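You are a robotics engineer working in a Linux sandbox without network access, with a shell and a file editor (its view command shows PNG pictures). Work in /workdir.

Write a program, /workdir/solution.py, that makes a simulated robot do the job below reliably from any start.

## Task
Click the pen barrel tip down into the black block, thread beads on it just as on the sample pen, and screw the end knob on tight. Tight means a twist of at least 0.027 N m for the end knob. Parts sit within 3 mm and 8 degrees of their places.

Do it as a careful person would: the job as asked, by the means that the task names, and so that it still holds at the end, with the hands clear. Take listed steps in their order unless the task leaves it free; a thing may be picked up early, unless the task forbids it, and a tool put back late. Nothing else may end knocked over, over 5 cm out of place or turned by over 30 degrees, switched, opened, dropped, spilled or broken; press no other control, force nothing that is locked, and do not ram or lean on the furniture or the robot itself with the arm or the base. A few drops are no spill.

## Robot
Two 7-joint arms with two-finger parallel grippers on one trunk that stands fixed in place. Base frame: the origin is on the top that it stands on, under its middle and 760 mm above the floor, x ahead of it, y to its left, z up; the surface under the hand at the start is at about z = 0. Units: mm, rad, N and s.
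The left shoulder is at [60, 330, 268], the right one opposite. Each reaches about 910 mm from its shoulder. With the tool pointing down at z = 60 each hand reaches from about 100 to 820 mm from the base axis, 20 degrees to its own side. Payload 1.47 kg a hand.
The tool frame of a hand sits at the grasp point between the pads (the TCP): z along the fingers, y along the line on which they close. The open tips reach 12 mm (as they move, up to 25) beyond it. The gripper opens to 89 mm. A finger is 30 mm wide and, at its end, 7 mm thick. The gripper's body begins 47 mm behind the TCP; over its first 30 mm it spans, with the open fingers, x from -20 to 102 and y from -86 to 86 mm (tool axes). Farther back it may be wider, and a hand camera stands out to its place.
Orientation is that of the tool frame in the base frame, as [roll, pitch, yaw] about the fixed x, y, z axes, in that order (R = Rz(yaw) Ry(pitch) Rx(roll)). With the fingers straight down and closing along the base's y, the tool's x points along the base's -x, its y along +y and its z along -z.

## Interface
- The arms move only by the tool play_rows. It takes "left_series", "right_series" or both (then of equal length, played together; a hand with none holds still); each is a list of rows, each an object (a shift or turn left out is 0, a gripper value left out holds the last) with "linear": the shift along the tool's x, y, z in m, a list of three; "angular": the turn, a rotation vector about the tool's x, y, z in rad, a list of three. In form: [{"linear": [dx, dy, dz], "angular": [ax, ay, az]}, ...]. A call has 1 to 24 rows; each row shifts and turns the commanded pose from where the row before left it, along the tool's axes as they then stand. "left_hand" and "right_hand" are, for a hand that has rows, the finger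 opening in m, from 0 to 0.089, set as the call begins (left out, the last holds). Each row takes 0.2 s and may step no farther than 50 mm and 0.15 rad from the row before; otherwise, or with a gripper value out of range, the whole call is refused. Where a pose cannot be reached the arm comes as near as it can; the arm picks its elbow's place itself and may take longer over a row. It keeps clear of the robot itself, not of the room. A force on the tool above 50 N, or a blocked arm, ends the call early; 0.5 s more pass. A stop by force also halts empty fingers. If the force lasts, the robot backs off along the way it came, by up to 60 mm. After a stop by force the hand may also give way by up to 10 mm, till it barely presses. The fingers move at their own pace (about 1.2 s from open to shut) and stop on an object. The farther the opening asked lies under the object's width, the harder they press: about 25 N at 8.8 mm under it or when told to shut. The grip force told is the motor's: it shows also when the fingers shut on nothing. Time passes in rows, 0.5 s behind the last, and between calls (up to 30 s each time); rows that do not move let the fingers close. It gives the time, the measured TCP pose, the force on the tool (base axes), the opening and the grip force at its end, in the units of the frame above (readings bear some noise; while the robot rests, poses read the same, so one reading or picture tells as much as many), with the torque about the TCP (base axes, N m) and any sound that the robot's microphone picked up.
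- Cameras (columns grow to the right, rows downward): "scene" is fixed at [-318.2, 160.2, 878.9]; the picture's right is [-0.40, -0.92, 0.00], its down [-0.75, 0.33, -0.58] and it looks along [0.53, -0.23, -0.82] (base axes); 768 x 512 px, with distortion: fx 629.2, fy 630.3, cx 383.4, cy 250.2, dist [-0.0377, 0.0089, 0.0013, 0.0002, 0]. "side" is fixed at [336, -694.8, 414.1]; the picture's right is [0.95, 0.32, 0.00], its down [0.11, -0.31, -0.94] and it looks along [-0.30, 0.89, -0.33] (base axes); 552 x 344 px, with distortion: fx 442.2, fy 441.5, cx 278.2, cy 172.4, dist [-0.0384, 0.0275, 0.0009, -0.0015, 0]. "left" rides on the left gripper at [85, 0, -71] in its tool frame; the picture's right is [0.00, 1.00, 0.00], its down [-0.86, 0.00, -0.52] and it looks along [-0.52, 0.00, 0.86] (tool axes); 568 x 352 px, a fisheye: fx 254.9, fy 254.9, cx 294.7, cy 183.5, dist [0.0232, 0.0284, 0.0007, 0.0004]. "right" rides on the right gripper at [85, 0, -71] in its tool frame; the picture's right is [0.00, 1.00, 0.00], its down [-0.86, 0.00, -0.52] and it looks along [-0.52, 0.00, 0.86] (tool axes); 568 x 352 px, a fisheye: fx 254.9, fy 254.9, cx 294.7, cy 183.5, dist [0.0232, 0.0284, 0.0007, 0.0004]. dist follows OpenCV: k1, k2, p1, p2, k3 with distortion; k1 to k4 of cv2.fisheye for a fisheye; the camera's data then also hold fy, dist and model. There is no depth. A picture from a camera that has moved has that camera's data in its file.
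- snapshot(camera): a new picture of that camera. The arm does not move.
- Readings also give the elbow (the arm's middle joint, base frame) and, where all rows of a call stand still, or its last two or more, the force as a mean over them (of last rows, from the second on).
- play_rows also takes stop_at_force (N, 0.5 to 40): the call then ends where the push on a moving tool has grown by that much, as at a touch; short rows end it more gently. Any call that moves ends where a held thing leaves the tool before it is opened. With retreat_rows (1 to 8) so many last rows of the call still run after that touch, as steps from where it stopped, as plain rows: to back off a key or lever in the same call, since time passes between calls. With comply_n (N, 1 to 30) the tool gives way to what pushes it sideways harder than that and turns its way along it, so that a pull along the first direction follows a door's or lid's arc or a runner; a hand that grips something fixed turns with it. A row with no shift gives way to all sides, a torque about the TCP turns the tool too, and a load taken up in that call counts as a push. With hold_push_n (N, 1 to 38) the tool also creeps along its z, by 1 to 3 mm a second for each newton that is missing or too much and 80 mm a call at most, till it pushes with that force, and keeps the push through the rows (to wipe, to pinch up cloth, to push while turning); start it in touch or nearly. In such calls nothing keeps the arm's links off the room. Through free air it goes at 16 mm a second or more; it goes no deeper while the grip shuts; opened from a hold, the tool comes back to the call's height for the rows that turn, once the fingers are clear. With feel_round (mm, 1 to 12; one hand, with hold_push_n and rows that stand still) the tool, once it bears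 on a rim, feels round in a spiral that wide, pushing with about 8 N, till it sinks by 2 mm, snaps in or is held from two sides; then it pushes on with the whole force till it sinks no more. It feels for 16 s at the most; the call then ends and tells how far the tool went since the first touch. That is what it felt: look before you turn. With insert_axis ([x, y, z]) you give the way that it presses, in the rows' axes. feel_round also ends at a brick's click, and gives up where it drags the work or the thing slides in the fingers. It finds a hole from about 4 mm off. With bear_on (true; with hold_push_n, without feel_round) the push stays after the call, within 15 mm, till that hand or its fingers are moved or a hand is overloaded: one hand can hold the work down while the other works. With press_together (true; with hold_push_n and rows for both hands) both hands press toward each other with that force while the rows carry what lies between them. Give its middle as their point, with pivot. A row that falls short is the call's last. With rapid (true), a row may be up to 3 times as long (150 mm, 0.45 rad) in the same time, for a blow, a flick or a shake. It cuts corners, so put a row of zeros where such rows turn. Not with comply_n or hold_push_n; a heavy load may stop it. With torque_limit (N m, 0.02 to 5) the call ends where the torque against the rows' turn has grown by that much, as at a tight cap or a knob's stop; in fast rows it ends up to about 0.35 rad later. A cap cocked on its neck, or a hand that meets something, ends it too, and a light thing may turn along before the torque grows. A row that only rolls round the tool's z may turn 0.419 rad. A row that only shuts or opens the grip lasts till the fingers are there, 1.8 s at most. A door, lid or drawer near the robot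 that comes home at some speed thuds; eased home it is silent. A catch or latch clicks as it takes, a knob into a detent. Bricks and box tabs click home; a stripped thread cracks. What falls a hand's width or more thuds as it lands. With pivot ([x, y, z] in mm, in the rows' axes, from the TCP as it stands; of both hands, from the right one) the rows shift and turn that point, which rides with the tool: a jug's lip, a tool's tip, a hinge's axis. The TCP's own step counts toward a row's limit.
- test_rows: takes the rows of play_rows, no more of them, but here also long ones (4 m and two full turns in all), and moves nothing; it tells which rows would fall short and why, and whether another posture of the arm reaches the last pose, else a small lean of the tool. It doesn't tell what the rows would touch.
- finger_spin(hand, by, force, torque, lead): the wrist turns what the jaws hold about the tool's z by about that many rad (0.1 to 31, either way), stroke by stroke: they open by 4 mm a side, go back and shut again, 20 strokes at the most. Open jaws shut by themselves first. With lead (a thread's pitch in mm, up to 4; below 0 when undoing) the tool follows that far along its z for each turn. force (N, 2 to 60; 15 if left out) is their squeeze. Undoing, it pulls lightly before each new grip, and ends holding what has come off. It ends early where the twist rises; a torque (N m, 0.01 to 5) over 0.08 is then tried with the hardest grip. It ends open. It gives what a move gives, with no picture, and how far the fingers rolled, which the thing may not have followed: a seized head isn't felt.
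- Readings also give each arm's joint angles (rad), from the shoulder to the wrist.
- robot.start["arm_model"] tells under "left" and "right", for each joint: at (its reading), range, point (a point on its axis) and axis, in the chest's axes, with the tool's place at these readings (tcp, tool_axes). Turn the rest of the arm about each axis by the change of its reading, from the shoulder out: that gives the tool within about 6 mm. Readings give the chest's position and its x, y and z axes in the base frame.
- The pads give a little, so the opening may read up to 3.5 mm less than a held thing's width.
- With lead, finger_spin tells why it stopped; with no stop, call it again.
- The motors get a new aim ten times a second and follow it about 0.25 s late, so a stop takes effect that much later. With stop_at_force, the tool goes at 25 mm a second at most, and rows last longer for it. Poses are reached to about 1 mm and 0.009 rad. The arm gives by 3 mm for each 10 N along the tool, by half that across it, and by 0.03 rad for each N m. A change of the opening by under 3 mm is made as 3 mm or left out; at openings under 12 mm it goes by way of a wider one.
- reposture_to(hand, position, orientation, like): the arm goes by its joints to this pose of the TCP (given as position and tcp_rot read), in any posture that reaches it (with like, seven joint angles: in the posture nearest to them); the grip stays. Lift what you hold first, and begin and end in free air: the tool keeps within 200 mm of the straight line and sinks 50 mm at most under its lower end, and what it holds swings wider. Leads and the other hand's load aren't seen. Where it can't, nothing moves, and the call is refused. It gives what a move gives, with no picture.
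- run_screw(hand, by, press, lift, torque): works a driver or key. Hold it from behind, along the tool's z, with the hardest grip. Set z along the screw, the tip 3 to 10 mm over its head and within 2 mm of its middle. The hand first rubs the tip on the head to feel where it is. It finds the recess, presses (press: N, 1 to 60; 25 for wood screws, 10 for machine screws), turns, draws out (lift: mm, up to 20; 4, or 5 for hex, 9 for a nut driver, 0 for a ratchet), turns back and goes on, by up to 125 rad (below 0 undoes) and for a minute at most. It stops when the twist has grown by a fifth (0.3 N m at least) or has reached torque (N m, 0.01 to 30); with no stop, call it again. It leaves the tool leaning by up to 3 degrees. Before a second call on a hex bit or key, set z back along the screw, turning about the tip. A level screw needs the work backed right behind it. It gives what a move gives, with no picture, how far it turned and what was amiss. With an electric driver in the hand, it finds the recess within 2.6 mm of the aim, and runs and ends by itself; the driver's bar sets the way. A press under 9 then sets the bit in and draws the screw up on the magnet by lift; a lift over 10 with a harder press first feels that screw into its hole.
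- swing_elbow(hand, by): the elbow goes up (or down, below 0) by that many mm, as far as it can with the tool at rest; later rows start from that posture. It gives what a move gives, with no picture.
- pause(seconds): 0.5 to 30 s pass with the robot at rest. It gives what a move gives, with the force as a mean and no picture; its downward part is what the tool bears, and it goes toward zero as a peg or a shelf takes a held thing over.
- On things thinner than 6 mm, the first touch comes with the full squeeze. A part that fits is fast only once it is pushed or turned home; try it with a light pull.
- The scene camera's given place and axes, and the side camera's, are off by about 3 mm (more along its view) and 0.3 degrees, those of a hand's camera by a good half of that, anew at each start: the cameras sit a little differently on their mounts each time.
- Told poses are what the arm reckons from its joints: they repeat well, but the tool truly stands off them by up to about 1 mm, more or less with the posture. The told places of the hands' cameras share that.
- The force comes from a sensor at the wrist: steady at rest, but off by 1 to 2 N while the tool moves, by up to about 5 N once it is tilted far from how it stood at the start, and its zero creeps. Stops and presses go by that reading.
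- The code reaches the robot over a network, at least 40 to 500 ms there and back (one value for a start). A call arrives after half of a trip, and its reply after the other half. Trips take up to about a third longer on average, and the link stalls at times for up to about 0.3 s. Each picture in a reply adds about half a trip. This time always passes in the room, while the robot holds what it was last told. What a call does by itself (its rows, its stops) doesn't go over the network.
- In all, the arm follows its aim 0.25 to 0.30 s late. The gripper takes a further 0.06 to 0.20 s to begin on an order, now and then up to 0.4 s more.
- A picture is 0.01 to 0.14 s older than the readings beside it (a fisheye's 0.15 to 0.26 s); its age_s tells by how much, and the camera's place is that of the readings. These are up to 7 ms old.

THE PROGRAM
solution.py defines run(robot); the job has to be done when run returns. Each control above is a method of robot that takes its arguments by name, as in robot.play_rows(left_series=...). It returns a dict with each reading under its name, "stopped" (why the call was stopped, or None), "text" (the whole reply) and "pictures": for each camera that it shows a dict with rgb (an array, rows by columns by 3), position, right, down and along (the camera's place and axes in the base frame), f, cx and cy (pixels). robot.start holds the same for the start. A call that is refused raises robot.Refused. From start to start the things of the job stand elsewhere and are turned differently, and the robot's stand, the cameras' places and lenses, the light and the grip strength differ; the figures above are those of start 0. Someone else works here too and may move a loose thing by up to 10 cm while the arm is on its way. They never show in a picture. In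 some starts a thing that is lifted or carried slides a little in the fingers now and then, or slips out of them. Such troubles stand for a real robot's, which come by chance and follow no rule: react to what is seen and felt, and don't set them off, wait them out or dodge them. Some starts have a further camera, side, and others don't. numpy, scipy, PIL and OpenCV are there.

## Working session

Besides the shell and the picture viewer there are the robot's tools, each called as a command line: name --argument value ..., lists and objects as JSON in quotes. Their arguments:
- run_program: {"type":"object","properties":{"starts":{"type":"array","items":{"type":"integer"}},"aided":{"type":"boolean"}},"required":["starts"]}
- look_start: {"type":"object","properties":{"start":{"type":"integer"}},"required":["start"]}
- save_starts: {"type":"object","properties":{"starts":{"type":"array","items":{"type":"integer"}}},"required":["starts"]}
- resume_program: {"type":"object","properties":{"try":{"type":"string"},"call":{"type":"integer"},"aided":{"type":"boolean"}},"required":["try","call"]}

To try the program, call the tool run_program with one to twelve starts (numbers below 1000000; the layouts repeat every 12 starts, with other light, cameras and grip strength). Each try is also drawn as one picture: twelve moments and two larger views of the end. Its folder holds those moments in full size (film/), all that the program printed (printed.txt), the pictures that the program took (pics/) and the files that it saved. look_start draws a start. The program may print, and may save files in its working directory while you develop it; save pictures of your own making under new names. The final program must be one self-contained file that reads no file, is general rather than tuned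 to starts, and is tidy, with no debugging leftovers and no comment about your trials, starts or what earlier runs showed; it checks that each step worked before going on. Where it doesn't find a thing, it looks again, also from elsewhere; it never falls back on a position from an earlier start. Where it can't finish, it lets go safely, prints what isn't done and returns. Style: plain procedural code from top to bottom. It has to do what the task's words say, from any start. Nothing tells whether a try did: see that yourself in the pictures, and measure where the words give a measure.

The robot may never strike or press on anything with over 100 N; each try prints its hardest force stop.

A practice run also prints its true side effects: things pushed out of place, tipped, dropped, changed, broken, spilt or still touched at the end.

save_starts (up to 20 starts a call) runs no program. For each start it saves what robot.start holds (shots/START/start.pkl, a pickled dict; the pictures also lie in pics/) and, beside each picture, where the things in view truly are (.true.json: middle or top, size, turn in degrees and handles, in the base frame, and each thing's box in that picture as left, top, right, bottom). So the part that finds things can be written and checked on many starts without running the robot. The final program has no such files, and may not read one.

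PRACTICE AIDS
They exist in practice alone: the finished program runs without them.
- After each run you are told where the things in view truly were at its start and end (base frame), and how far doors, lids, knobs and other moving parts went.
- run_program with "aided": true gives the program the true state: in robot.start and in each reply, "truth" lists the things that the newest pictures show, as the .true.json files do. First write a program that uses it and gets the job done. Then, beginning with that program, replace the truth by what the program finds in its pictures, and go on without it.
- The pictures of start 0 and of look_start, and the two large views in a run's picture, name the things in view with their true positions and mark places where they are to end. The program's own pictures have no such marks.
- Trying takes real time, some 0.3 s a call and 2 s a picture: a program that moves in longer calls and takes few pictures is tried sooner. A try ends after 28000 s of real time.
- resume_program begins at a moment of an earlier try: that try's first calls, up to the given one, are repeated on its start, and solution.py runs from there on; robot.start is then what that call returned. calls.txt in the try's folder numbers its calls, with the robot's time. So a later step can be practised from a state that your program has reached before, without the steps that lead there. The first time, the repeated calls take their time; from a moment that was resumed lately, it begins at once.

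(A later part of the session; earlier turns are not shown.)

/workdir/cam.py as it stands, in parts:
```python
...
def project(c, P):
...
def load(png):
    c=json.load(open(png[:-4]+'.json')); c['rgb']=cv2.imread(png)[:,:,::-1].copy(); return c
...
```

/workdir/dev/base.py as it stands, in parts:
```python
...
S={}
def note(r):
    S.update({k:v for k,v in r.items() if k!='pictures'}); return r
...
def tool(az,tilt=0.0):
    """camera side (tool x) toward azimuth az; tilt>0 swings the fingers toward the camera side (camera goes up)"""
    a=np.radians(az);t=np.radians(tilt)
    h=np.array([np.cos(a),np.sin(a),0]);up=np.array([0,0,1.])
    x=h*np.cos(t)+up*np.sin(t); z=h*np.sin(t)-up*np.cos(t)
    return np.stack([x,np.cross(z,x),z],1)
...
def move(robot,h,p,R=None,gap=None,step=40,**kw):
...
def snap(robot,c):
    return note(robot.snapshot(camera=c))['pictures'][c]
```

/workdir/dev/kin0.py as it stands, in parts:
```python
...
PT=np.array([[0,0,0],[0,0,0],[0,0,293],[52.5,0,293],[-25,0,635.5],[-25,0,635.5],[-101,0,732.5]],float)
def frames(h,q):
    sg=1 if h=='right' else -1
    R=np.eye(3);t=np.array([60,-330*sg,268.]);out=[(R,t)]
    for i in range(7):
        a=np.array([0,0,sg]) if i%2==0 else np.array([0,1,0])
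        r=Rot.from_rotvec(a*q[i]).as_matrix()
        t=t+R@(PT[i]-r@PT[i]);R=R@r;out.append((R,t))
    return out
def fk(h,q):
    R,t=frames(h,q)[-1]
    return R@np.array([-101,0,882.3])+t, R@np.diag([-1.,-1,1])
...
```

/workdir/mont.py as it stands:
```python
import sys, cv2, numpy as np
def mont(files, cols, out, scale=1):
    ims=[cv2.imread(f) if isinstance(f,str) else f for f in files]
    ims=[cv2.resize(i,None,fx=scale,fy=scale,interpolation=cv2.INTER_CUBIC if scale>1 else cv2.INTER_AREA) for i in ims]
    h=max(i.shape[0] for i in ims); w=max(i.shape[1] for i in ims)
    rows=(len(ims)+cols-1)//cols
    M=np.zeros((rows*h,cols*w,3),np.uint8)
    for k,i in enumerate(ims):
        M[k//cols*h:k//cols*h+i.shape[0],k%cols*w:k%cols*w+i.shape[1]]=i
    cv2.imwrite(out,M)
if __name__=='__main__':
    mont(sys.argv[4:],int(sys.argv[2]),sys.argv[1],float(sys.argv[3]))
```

View /workdir/v/a.png

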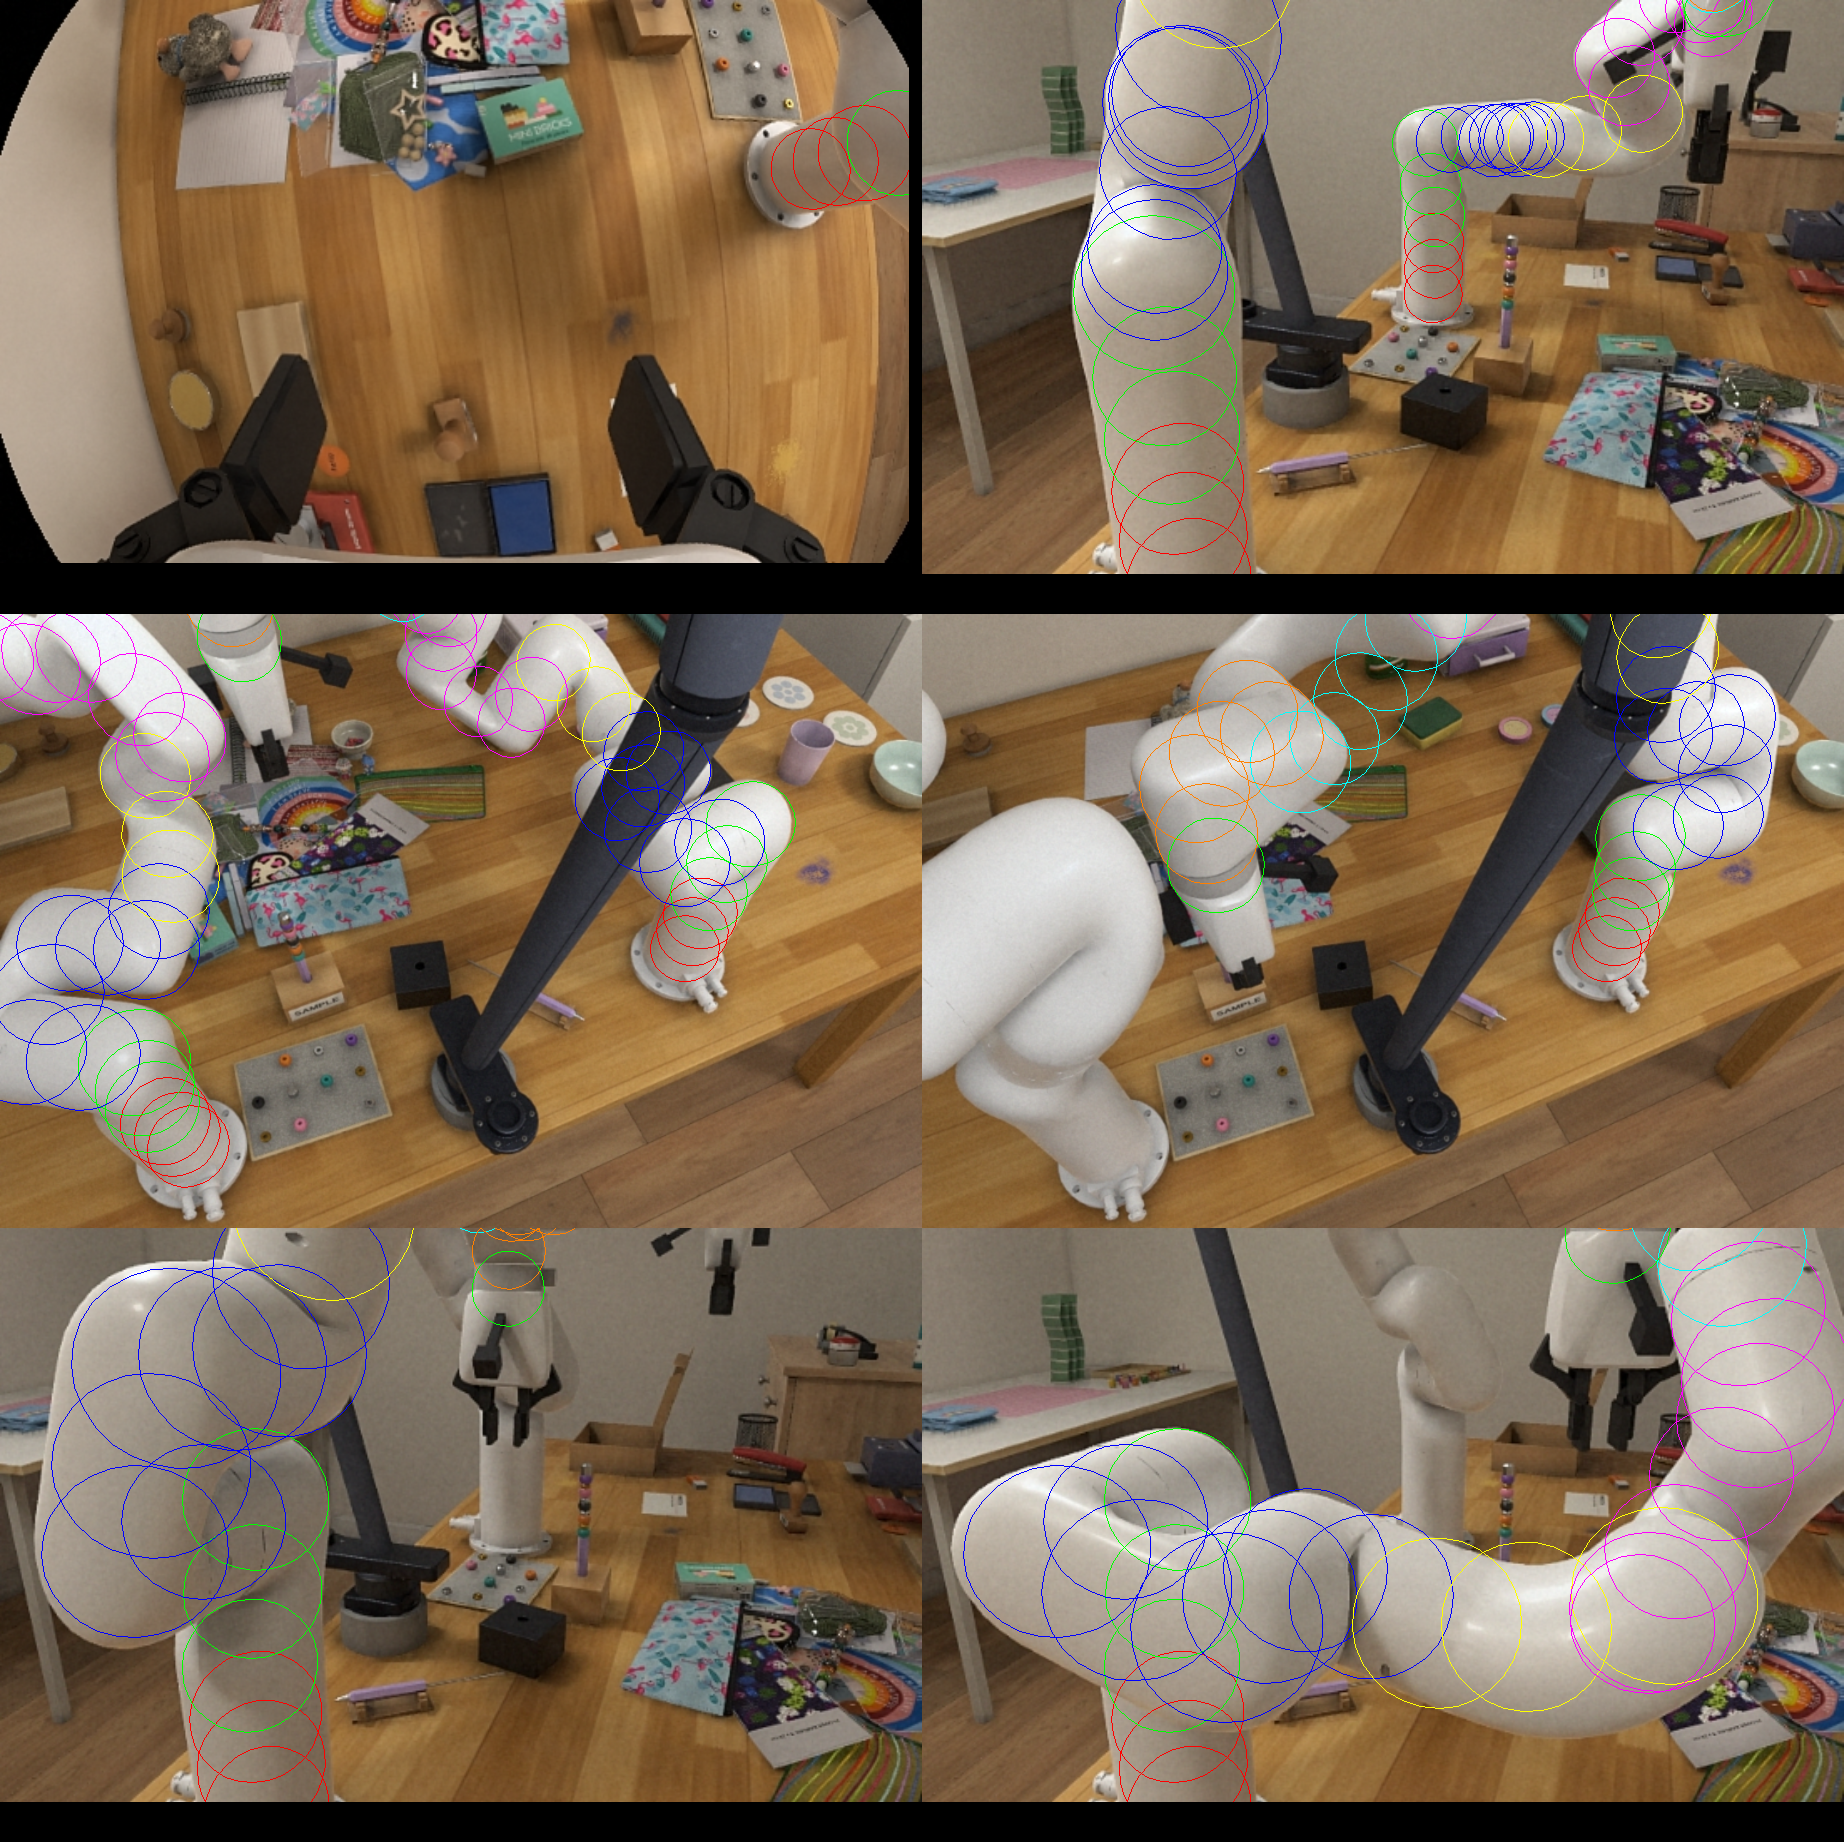

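```bash
cd /workdir; cat >> dev/kin0.py <<'E'
LO=np.array([-3.05433,-2.02458,-3.05433,-0.05236,-3.05433,-1.65806,-3.05433]);HI=np.array([3.05433,2.05949,3.05433,3.15905,3.05433,3.10669,3.05433])
def jac(h,q):
    F=frames(h,q);sg=1 if h=='right' else -1
    p=F[-1][0]@np.array([-101,0,882.3])+F[-1][1]
    J=np.zeros((6,7))
    for i in range(7):
        R,t=F[i];a=R@(np.array([0,0,sg]) if i%2==0 else np.array([0,1,0]))
        J[:3,i]=np.cross(a,p-(R@PT[i]+t));J[3:,i]=a
    return J,p,F[-1][0]@np.diag([-1.,-1,1])
def ik(h,q,p,R,it=30):
    q=np.array(q,float)
    for _ in range(it):
        J,p0,R0=jac(h,q)
        e=np.r_[(p-p0)/300,Rot.from_matrix(R@R0.T).as_rotvec()];J[:3]/=300
        if np.abs(e).max()<1e-4:break
        dq=J.T@np.linalg.solve(J@J.T+1e-4*np.eye(6),e)
        q+=dq*min(1,0.3/np.abs(dq).max())
    return q
def track(h,q,p,R,n=20):
    p0,R0=fk(h,q);rv=Rot.from_matrix(R0.T@R).as_rotvec()
    for i in range(1,n+1): q=ik(h,q,p0+(np.array(p)-p0)*i/n,R0@Rot.from_rotvec(rv*i/n).as_matrix())
    return q
E
python3 - <<'E'
import sys; sys.path[:0]=['.','dev']
from kin0 import *; from base import tool
np.set_printoptions(precision=3,suppress=True)
q=[0.517, 0.342, 0.218, 1.506, -0.075, 1.302, -2.4]; print(fk('right',q)[0])
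q=track('right',q,[400,0,300],tool(180));print(q,[0.511, -0.023, 0.257, 1.859, 0.005, 1.302, -2.375])
q=track('right',q,[400,100,300],tool(180));print(q,[0.618, 0.257, 0.335, 1.525, -0.086, 1.374, -2.182],fk('right',[0.618, 0.257, 0.335, 1.525, -0.086, 1.374, -2.182])[0])
q=track('right',q,[400,100,300],tool(170.2));print(q,[0.63, 0.251, 0.319, 1.531, -0.08, 1.37, -2.016])
q=[-0.771, -0.562, 0.171, 2.182, 0.091, 1.517, 2.51]
q=track('left',q,[420,480,300],tool(180));print(q,[-0.749, -0.316, 0.307, 2.136, 0.098, 1.311, 2.662])
q=track('left',q,[420,480,300],tool(200,-30));print(q,[-0.723, -0.717, 0.279, 2.62, 0.367, 0.719, 2.812])
print(fk('left',[-2.634, -1.456, 0.824, 1.862, 1.241, 2.702, 3.058])[0],[419.5,428.5,316.8])
print(fk('right',[3.056, -0.431, -1.419, 2.044, -0.456, 1.204, -2.937])[0],[104.8,127.4,233. ])
E
```

```text
[499.97   36.643 263.511]
[ 0.522 -0.019  0.246  1.855  0.005  1.305 -2.375] [0.511, -0.023, 0.257, 1.859, 0.005, 1.302, -2.375]
[ 0.633  0.252  0.316  1.531 -0.079  1.37  -2.187] [0.618, 0.257, 0.335, 1.525, -0.086, 1.374, -2.182] [400.384 100.784 300.736]
[ 0.647  0.251  0.299  1.532 -0.075  1.37  -2.019] [0.63, 0.251, 0.319, 1.531, -0.08, 1.37, -2.016]
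[-0.749 -0.318  0.306  2.141  0.098  1.306  2.658] [-0.749, -0.316, 0.307, 2.136, 0.098, 1.311, 2.662]
[-0.723 -0.718  0.28   2.62   0.365  0.721  2.816] [-0.723, -0.717, 0.279, 2.62, 0.367, 0.719, 2.812]
[419.442 428.968 316.499] [419.5, 428.5, 316.8]
[105.432 127.626 233.136] [104.8, 127.4, 233.0]
```

```bash
cd /workdir; cat > dev/e3.py <<'E'
def rep(robot,h,q):
    p,R=fk(h,q)
    try:
        r=note(robot.reposture_to(hand=h,position=list(map(float,p)),orientation=Rot.from_matrix(R).as_euler('xyz').tolist(),like=list(map(float,q))))
        print('rep',h,S[h+'_position'],S[h+'_joint angles'],np.array(q),S['time_s'],r['stopped'])
    except robot.Refused as e: print('refused',e)
def shots(robot,cams):
    for c in cams: snap(robot,c)
    print('JOINTS',S['left_joint angles'],S['right_joint angles'],S['right_position'],S['right_tcp_rot'],S['right_finger_gap'])
def run(robot):
    note(robot.start)
    move(robot,'right',[400,0,300],tool(180))
    rep(robot,'left',ik('left',[-1.57,0.1,1.6,1.9,0,1.2,1.5],np.array([430,330,400.]),tool(90,-55)))
    shots(robot,['left','scene','side'])
    move(robot,'right',[430,100,260],tool(180),gap=25)
    shots(robot,['left'])
    move(robot,'right',[430,100,260],tool(90))
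    shots(robot,['left'])
    move(robot,'right',[430,50,200],tool(0))
    shots(robot,['left','scene','side'])
    rep(robot,'left',[-1.57,0.1,0.6,1.9,0,1.2,1.5])
    move(robot,'right',[250,-50,250],tool(0))
    snap(robot,'right')
    move(robot,'right',[150,0,110],tool(0),gap=25)
    shots(robot,['right','scene','side'])
    move(robot,'right',[150,0,70],tool(0))
    snap(robot,'right')
    move(robot,'right',[150,0,150],tool(0))
    move(robot,'right',[93,-114,100],tool(35,-20))
    snap(robot,'right')
    move(robot,'right',[70,-130,50],tool(35,-20))
    shots(robot,['right','scene','side'])
    move(robot,'right',[150,-50,250],tool(0))
    move(robot,'right',[82,150,230],tool(-90))
    move(robot,'right',[82,180,70],tool(-90))
    shots(robot,['right','scene','side'])
    move(robot,'right',[82,180,38],tool(-90))
    snap(robot,'right')
    move(robot,'right',[82,220,38],tool(-90))
    snap(robot,'right')
    move(robot,'right',[42,225,38],tool(-90))
    snap(robot,'right')
    move(robot,'right',[42,246,38],tool(-90))
    snap(robot,'right')
E
cat dev/base.py dev/kin0.py dev/e3.py > solution.py
```

```text
(no output)
```

run_program --starts '[0]'

```text
start 0: the program ran to its end; ended at 57 s after 43 calls; force stops 0; side effects: none; picture: runs/004_start0/film.png
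truly, at the start (base frame, mm): steel pen block middle [164.0, 2.0, 24.0], turned -104.0 degrees; round bead middle [79.0, 159.0, 12.0], turned -94.0 degrees; spacer bead middle [42.0, 246.0, 9.0], turned -94.0 degrees; round bead middle [125.0, 198.0, 12.0], turned -94.0 degrees; spacer bead middle [33.0, 121.0, 9.0], turned -94.0 degrees; round bead middle [85.0, 243.0, 12.0], turned -94.0 degrees; spacer bead middle [122.0, 156.0, 9.0], turned -94.0 degrees; round bead middle [39.0, 204.0, 12.0], turned -94.0 degrees; spacer bead middle [76.0, 118.0, 9.0], turned -94.0 degrees; round bead middle [118.0, 114.0, 12.0], turned -94.0 degrees; pen barrel middle [93.0, -114.0, 20.0], turned -144.0 degrees; end knob middle [82.0, 201.0, 13.0], turned -94.0 degrees; beaded pen middle [481.0, 70.0, 13.0], turned -108.0 degrees; mesh gift bag middle [499.0, 43.0, 1.0], turned -90.0 degrees; rainbow slider bag middle [550.0, 50.0, 7.0], turned -90.0 degrees; satin pouch middle [461.0, 30.0, 2.0], turned -90.0 degrees
truly, at the end (base frame, mm): steel pen block middle [164.0, 2.0, 24.0], turned -104.0 degrees; round bead middle [79.0, 159.0, 12.0], turned -94.0 degrees; spacer bead middle [42.0, 246.0, 9.0], turned -94.0 degrees; round bead middle [125.0, 198.0, 12.0], turned -94.0 degrees; spacer bead middle [33.0, 121.0, 9.0], turned -94.0 degrees; round bead middle [85.0, 243.0, 12.0], turned -94.0 degrees; spacer bead middle [122.0, 156.0, 9.0], turned -94.0 degrees; round bead middle [39.0, 204.0, 12.0], turned -94.0 degrees; spacer bead middle [76.0, 118.0, 9.0], turned -94.0 degrees; round bead middle [118.0, 114.0, 12.0], turned -94.0 degrees; pen barrel middle [93.0, -114.0, 20.0], turned -144.0 degrees; end knob middle [82.0, 201.0, 13.0], turned -94.0 degrees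; bead board middle [80.0, 180.0, 3.0], turned -94.0 degrees; sample stand middle [203.0, 140.0, 24.0], turned -90.0 degrees; sample pen middle [202.0, 140.0, 100.0], turned -90.0 degrees; mailer lid middle [258.0, 880.0, 153.0], turned to 105.0 degrees (shut 0.0, open 115.0)
truly, parts that move: flamingo pencil pouch flap turns from 0 (shut) to 40 (open) degrees: -0 at the start, -0 to -0 on the way, -0 at the end; flamingo pencil pouch zip slider slides from 0 (shut) to 209 (open) mm: 0 at the start, 0 to 0 on the way, 0 at the end; mailer lid turns from 0 (shut) to 115 (open) degrees: 105 at the start, 105 to 105 on the way, 105 at the end; stapler arm turns from 0 (shut) to 9 (open) degrees: -0 at the start, -0 to -0 on the way, -0 at the end
r [-0.8 -0.3  0.1] [ 0.09 -0.11  0.11] F [-0.5, 0.1, 0.2] gap 24.8 t 24.6 [] [0.944, -0.468, 0.028, 2.423, 0.014, 1.185, 0.962]
right at [149.1   0.5 110.3] err [-0.9  0.5  0.3] [-0.32 -0.11 -0.29] F [0.4, 0.1, 0.0] gap 24.8 t 27.2 [] [1.038, -0.239, 0.278, 2.656, 0.094, 0.721, 1.243]
JOINTS [-1.611, 0.105, 0.644, 1.897, -0.007, 1.203, 1.503] [1.038, -0.239, 0.278, 2.656, 0.094, 0.721, 1.243] [149.1, 0.5, 110.3] [3.136, -0.002, -0.005] 24.8
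right at [151.4   0.6  73.2] err [1.4 0.6 3.2] [-0.21 -0.    0.11] F [-0.6, -3.7, 11.0] gap 25.5 t 30.6 [] [1.021, -0.129, 0.291, 2.688, 0.065, 0.581, 1.253]
right at [149.6  -0.5 146.7] err [-0.4 -0.5 -3.3] [0.49 0.17 0.11] F [0.2, 0.2, 0.3] gap 24.8 t 32.6 [] [1.077, -0.333, 0.225, 2.621, 0.106, 0.841, 1.218]
right at [  92.1 -114.7   99.8] err [-0.9 -0.7 -0.2] [-0.31 -0.08 -0.28] F [0.2, 0.3, -0.3] gap 24.4 t 34.5 [] [1.206, -0.44, 0.031, 2.84, 0.246, 1.044, 0.471]
right at [  70.8 -129.4   50.2] err [0.8 0.6 0.2] [-0.09 -0.21  0.25] F [0.1, 0.8, 0.3] gap 24.8 t 36.5 [] [1.258, -0.344, 0.073, 2.953, 0.333, 0.833, 0.445]
JOINTS [-1.611, 0.105, 0.644, 1.897, -0.007, 1.203, 1.504] [1.258, -0.344, 0.073, 2.953, 0.333, 0.833, 0.445] [70.8, -129.4, 50.2] [3.138, 0.347, 0.614] 24.8
right at [151.3 -51.5 250.1] err [ 1.3 -1.5  0.1] [ 0.09  0.29 -0.4 ] F [-0.1, 0.1, 0.1] gap 24.4 t 40.6 [] [1.025, -0.649, 0.185, 2.536, 0.124, 1.248, 1.138]
right at [ 81.  150.2 229.5] err [-1.   0.2 -0.5] [-0.    0.09  0.33] F [0.5, 0.1, 0.0] gap 24.8 t 44.6 [] [-0.272, -0.778, 1.443, 1.937, 0.787, 1.4, 2.517]
right at [ 82.8 180.1  71.1] err [0.8 0.1 1.1] [-0.11 -0.02 -0.13] F [0.3, 0.5, -0.3] gap 24.8 t 47.2 [] [-0.726, -0.588, 2.18, 2.03, 0.644, 0.86, 2.658]
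JOINTS [-1.611, 0.105, 0.642, 1.899, -0.007, 1.203, 1.504] [-0.726, -0.588, 2.18, 2.03, 0.644, 0.86, 2.658] [82.8, 180.1, 71.1] [3.142, -0.002, -1.573] 24.8
right at [ 82.8 180.3  37.6] err [ 0.8  0.3 -0.4] [ 0.17 -0.26 -0.13] F [0.3, -0.3, -0.7] gap 24.8 t 50.5 [] [-0.848, -0.597, 2.337, 2.047, 0.627, 0.754, 2.672]
right at [ 81.4 211.6  38. ] err [-0.6 -8.4  0. ] [ 0.11  0.09 -0.07] F [-0.1, 0.1, 0.1] gap 24.8 t 52.4 [] [-0.96, -0.648, 2.428, 1.916, 0.588, 0.796, 2.712]
right at [ 81.  211.7  38.3] err [ 39.  -13.3   0.3] [ 0.23  0.21 -0.01] F [-0.1, 0.0, 0.1] gap 24.8 t 54.3 [] [-0.96, -0.646, 2.428, 1.918, 0.59, 0.794, 2.71]
right at [ 81.  211.7  38.3] err [ 39.  -34.3   0.3] [ 0.23  0.21 -0.01] F [0.0, 0.1, 0.0] gap 24.4 t 56.1 [] [-0.96, -0.646, 2.428, 1.918, 0.59, 0.794, 2.71]
```

```bash
cd /workdir; head -12 runs/004_start0/printed.txt | cut -c1-220; ls runs/004_start0/pics/*.png | xargs -n1 basename | tr '\n' ' '; cd runs/004_start0/pics; python3 ../../../mont.py ../../../v/a.png 3 1.1 $(ls *_left.png | tail -n +2) $(ls *_right.png | tail -n +2 | head -8)
```

```text
right at [400.   -0.2 300.3] err [ 0.  -0.2  0.3] [ 0.09 -0.17  0.03] F [0.1, 0.2, 0.4] gap 88.8 t 1.6 [] [0.511, -0.023, 0.257, 1.859, 0.005, 1.302, -2.375]
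rep left [429.4, 330.2, 400.1] [-2.087, 0.796, 2.021, 2.023, 0.255, 1.464, 1.614] [-2.08  0.79  2.02  2.02  0.26  1.47  1.61] 4.8 None
JOINTS [-2.087, 0.796, 2.021, 2.023, 0.255, 1.464, 1.614] [0.511, -0.021, 0.255, 1.857, 0.005, 1.304, -2.377] [399.9, -0.1, 300.0] [-3.141, 0.0, -3.141] 88.8
right at [430.2  99.4 260.4] err [ 0.2 -0.6  0.4] [-0.03  0.11 -0.21] F [0.1, -0.1, -0.1] gap 24.8 t 8.9 [] [0.602, 0.328, 0.311, 1.543, -0.101, 1.286, -2.213]
JOINTS [-2.086, 0.796, 2.019, 2.023, 0.257, 1.464, 1.616] [0.602, 0.328, 0.311, 1.543, -0.101, 1.286, -2.213] [430.2, 99.4, 260.4] [-3.141, -0.002, 3.138] 24.8
right at [429.8  99.9 260.5] err [-0.2 -0.1  0.5] [ 0.11 -0.09  0.18] F [-0.2, 0.5, 0.2] gap 24.8 t 13.0 [] [0.737, 0.316, 0.148, 1.548, -0.049, 1.279, -0.682]
JOINTS [-2.086, 0.796, 2.019, 2.023, 0.257, 1.464, 1.616] [0.737, 0.316, 0.148, 1.548, -0.049, 1.279, -0.682] [429.8, 99.9, 260.5] [3.14, -0.002, 1.574] 24.8
right at [430.1  50.3 200.8] err [0.1 0.3 0.8] [ 0.21  0.11 -0.  ] F [0.3, -0.1, -0.1] gap 24.8 t 17.8 [] [0.81, 0.225, -0.012, 1.84, 0.007, 1.075, 0.792]
JOINTS [-2.086, 0.796, 2.019, 2.023, 0.257, 1.464, 1.616] [0.81, 0.225, -0.012, 1.84, 0.007, 1.075, 0.792] [430.1, 50.3, 200.8] [-3.138, 0.002, 0.0] 24.8
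rep left [335.5, 732.0, 240.2] [-1.611, 0.105, 0.642, 1.897, -0.007, 1.203, 1.503] [-1.57  0.1   0.6   1.9   0.    1.2   1.5 ] 22.4 None
right at [249.2 -50.3 250.1] err [-0.8 -0.3  0.1] [ 0.09 -0.11  0.11] F [-0.5, 0.1, 0.2] gap 24.8 t 24.6 [] [0.944, -0.468, 0.028, 2.423, 0.014, 1.185, 0.962]
right at [149.1   0.5 110.3] err [-0.9  0.5  0.3] [-0.32 -0.11 -0.29] F [0.4, 0.1, 0.0] gap 24.8 t 27.2 [] [1.038, -0.239, 0.278, 2.656, 0.094, 0.721, 1.243]
000_left.png 000_right.png 000_scene.png 000_side.png 003_left.png 005_scene.png 006_side.png 008_left.png 011_left.png 013_left.png 015_scene.png 016_side.png 020_right.png 022_right.png 023_scene.png 024_side.png 026_right.png 030_right.png 032_right.png 033_scene.png 034_side.png 039_right.png 040_scene.png 041_side.png 043_right.png 045_right.png 048_right.png 050_right.png 
```

View /workdir/v/a.png

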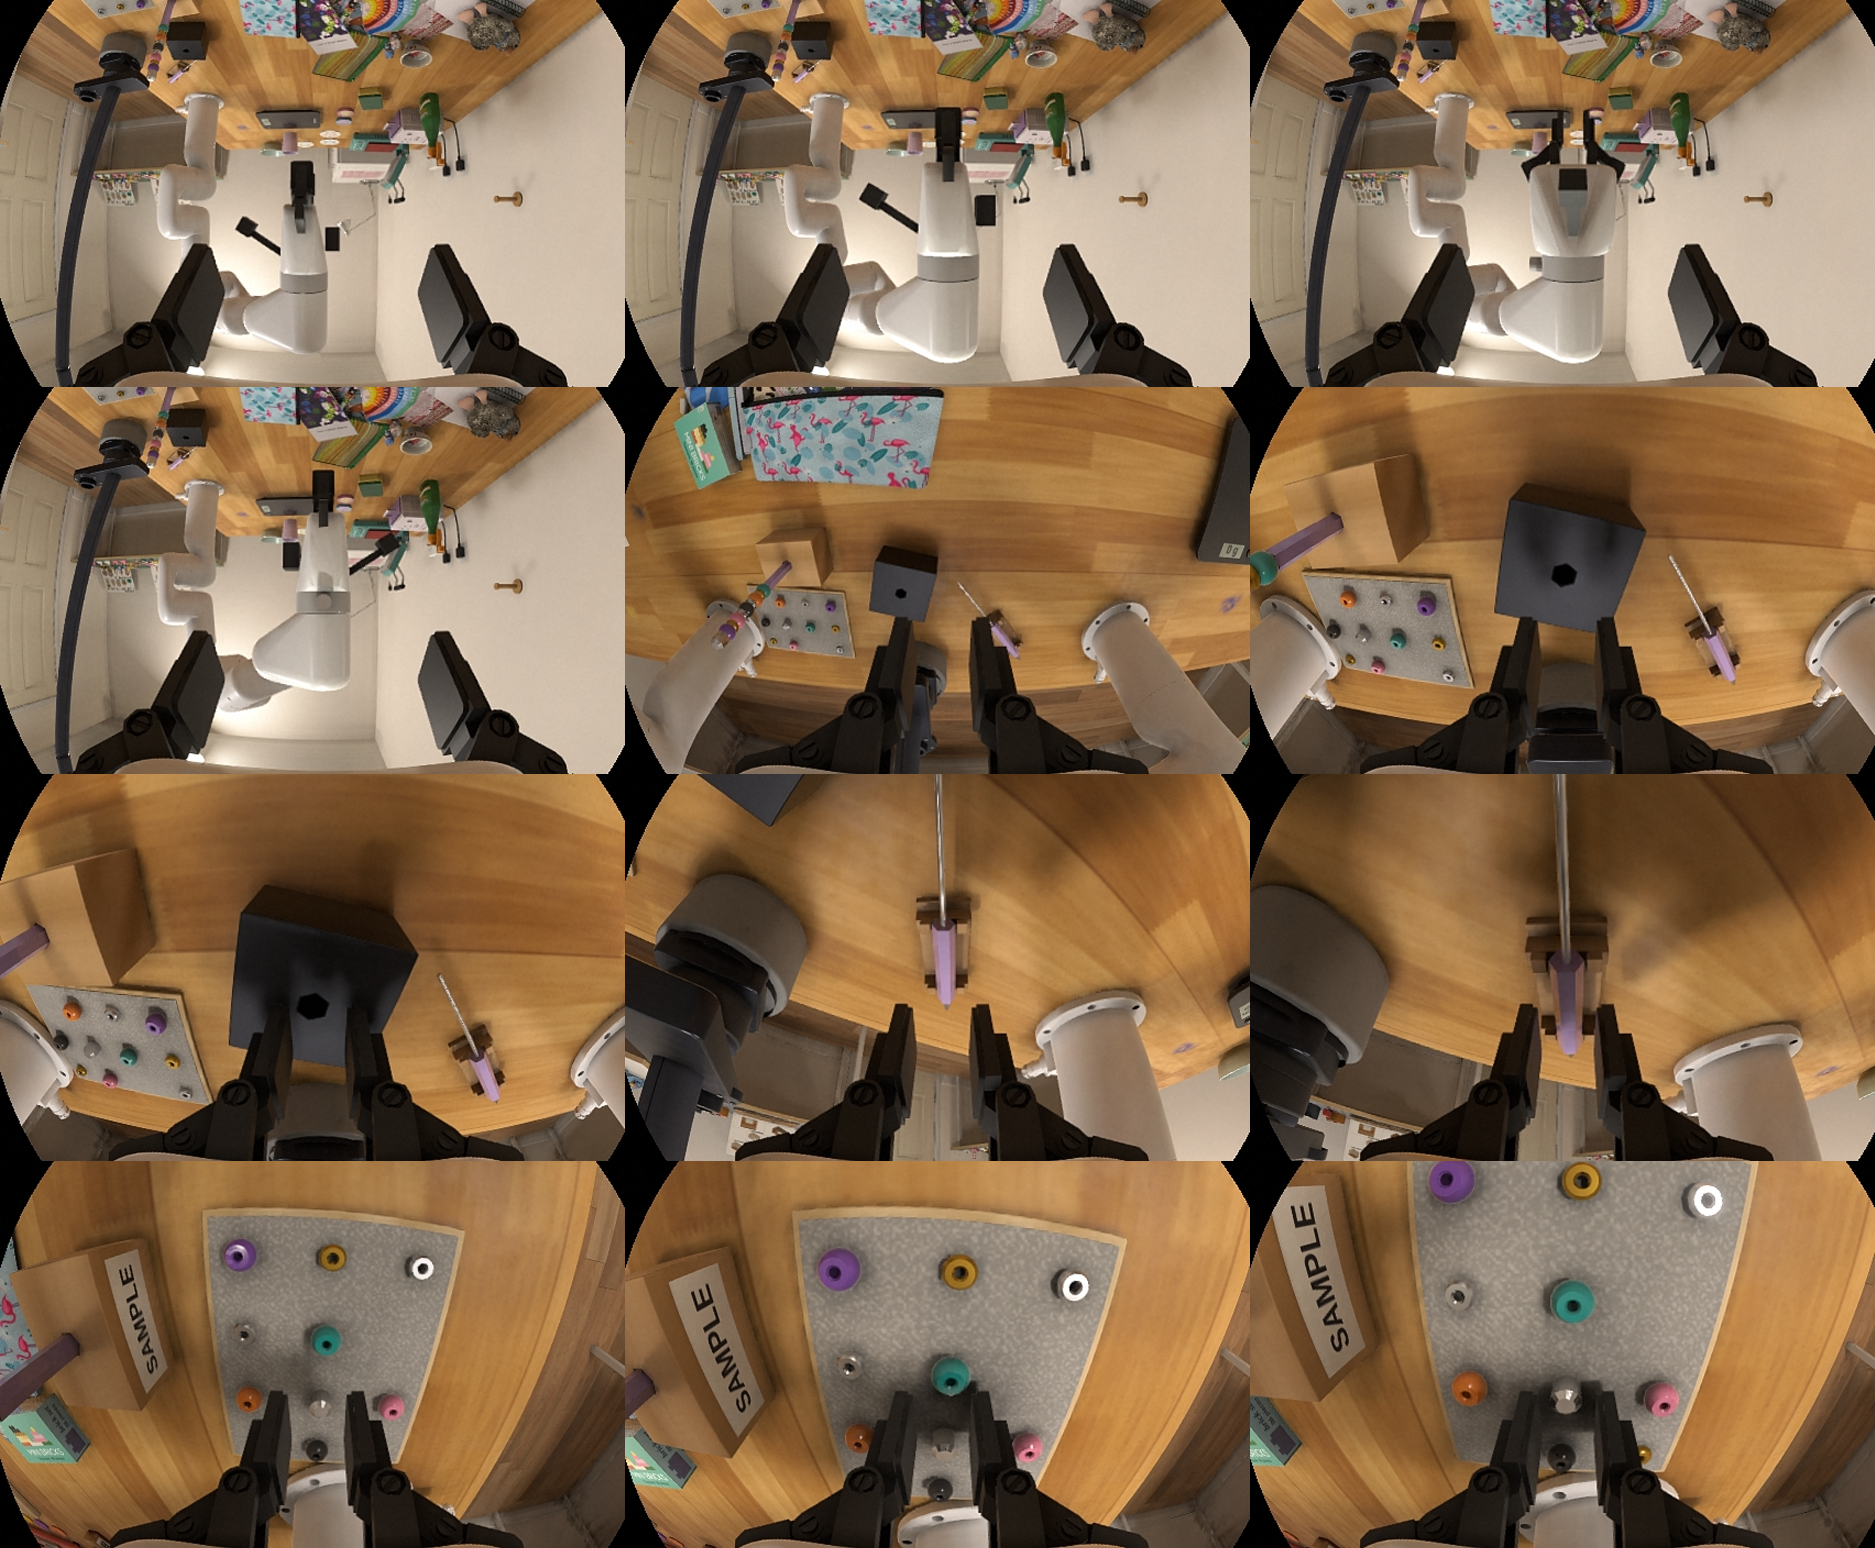

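```bash
cd /workdir; cat >> cam.py <<'E'
def ortho(c,o,u,v,hu,hv,ppm,grid=0):
    a=np.arange(-hu,hu,1/ppm);b=np.arange(-hv,hv,1/ppm)
    P=np.array(o,float)+a[None,:,None]*np.array(u)+b[:,None,None]*np.array(v)
    m=project(c,P).astype(np.float32)
    im=cv2.remap(c['rgb'],m[...,0],m[...,1],cv2.INTER_CUBIC)[:,:,::-1].copy()
    if grid:
        for x in np.arange(-(hu//grid)*grid,hu,grid):
            for y in np.arange(-(hv//grid)*grid,hv,grid):
                cv2.circle(im,(int((x+hu)*ppm),int((y+hv)*ppm)),2 if x==0 or y==0 else 1,(0,0,255) if x==0 or y==0 else (0,255,0),-1)
    return im
def gam(im,g=0.6): return (255*(im/255.)**g).astype(np.uint8)
E
python3 - <<'E'
from cam import *; from mont import mont
P='runs/004_start0/pics/'
a=ortho(load(P+'008_left.png'),[430.2,99.4,360.4],[-1,0,0],[0,0,-1],120,140,3,10)
b=ortho(load(P+'011_left.png'),[429.8,99.9,360.4],[-1,0,0],[0,0,-1],120,140,3,10)
c=ortho(load(P+'026_right.png'),[164,2,48],[0,-1,0],[-1,0,0],45,45,8,10)
d=np.radians(36);u=[np.cos(d),np.sin(d),0];v=[np.sin(d),-np.cos(d),0]
e=ortho(load(P+'022_right.png'),[93,-114,20],u,v,95,22,7.5,10)
f=ortho(load(P+'030_right.png'),[93,-114,20],u,v,95,22,7.5,10)
g=ortho(load(P+'032_right.png'),[93,-114,20],u,v,95,22,7.5,10)
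mont([a,b],2,'v/a.png'); mont([e,f,g],1,'v/b.png')
h=ortho(load(P+'043_right.png'),[76,118,12],[0,-1,0],[-1,0,0],15,15,12,5)
i=ortho(load(P+'045_right.png'),[79,159,17.5],[0,-1,0],[-1,0,0],15,15,12,5)
j=ortho(load(P+'045_right.png'),[82,201,19],[0,-1,0],[-1,0,0],15,15,12,5)
k=ortho(load(P+'043_right.png'),[118,114,17.5],[0,-1,0],[-1,0,0],15,15,12,5)
mont([h,i,j,k],2,'v/c.png'); mont([gam(c),'v/c.png'],2,'v/c.png')
E
```

```text
(no output)
```

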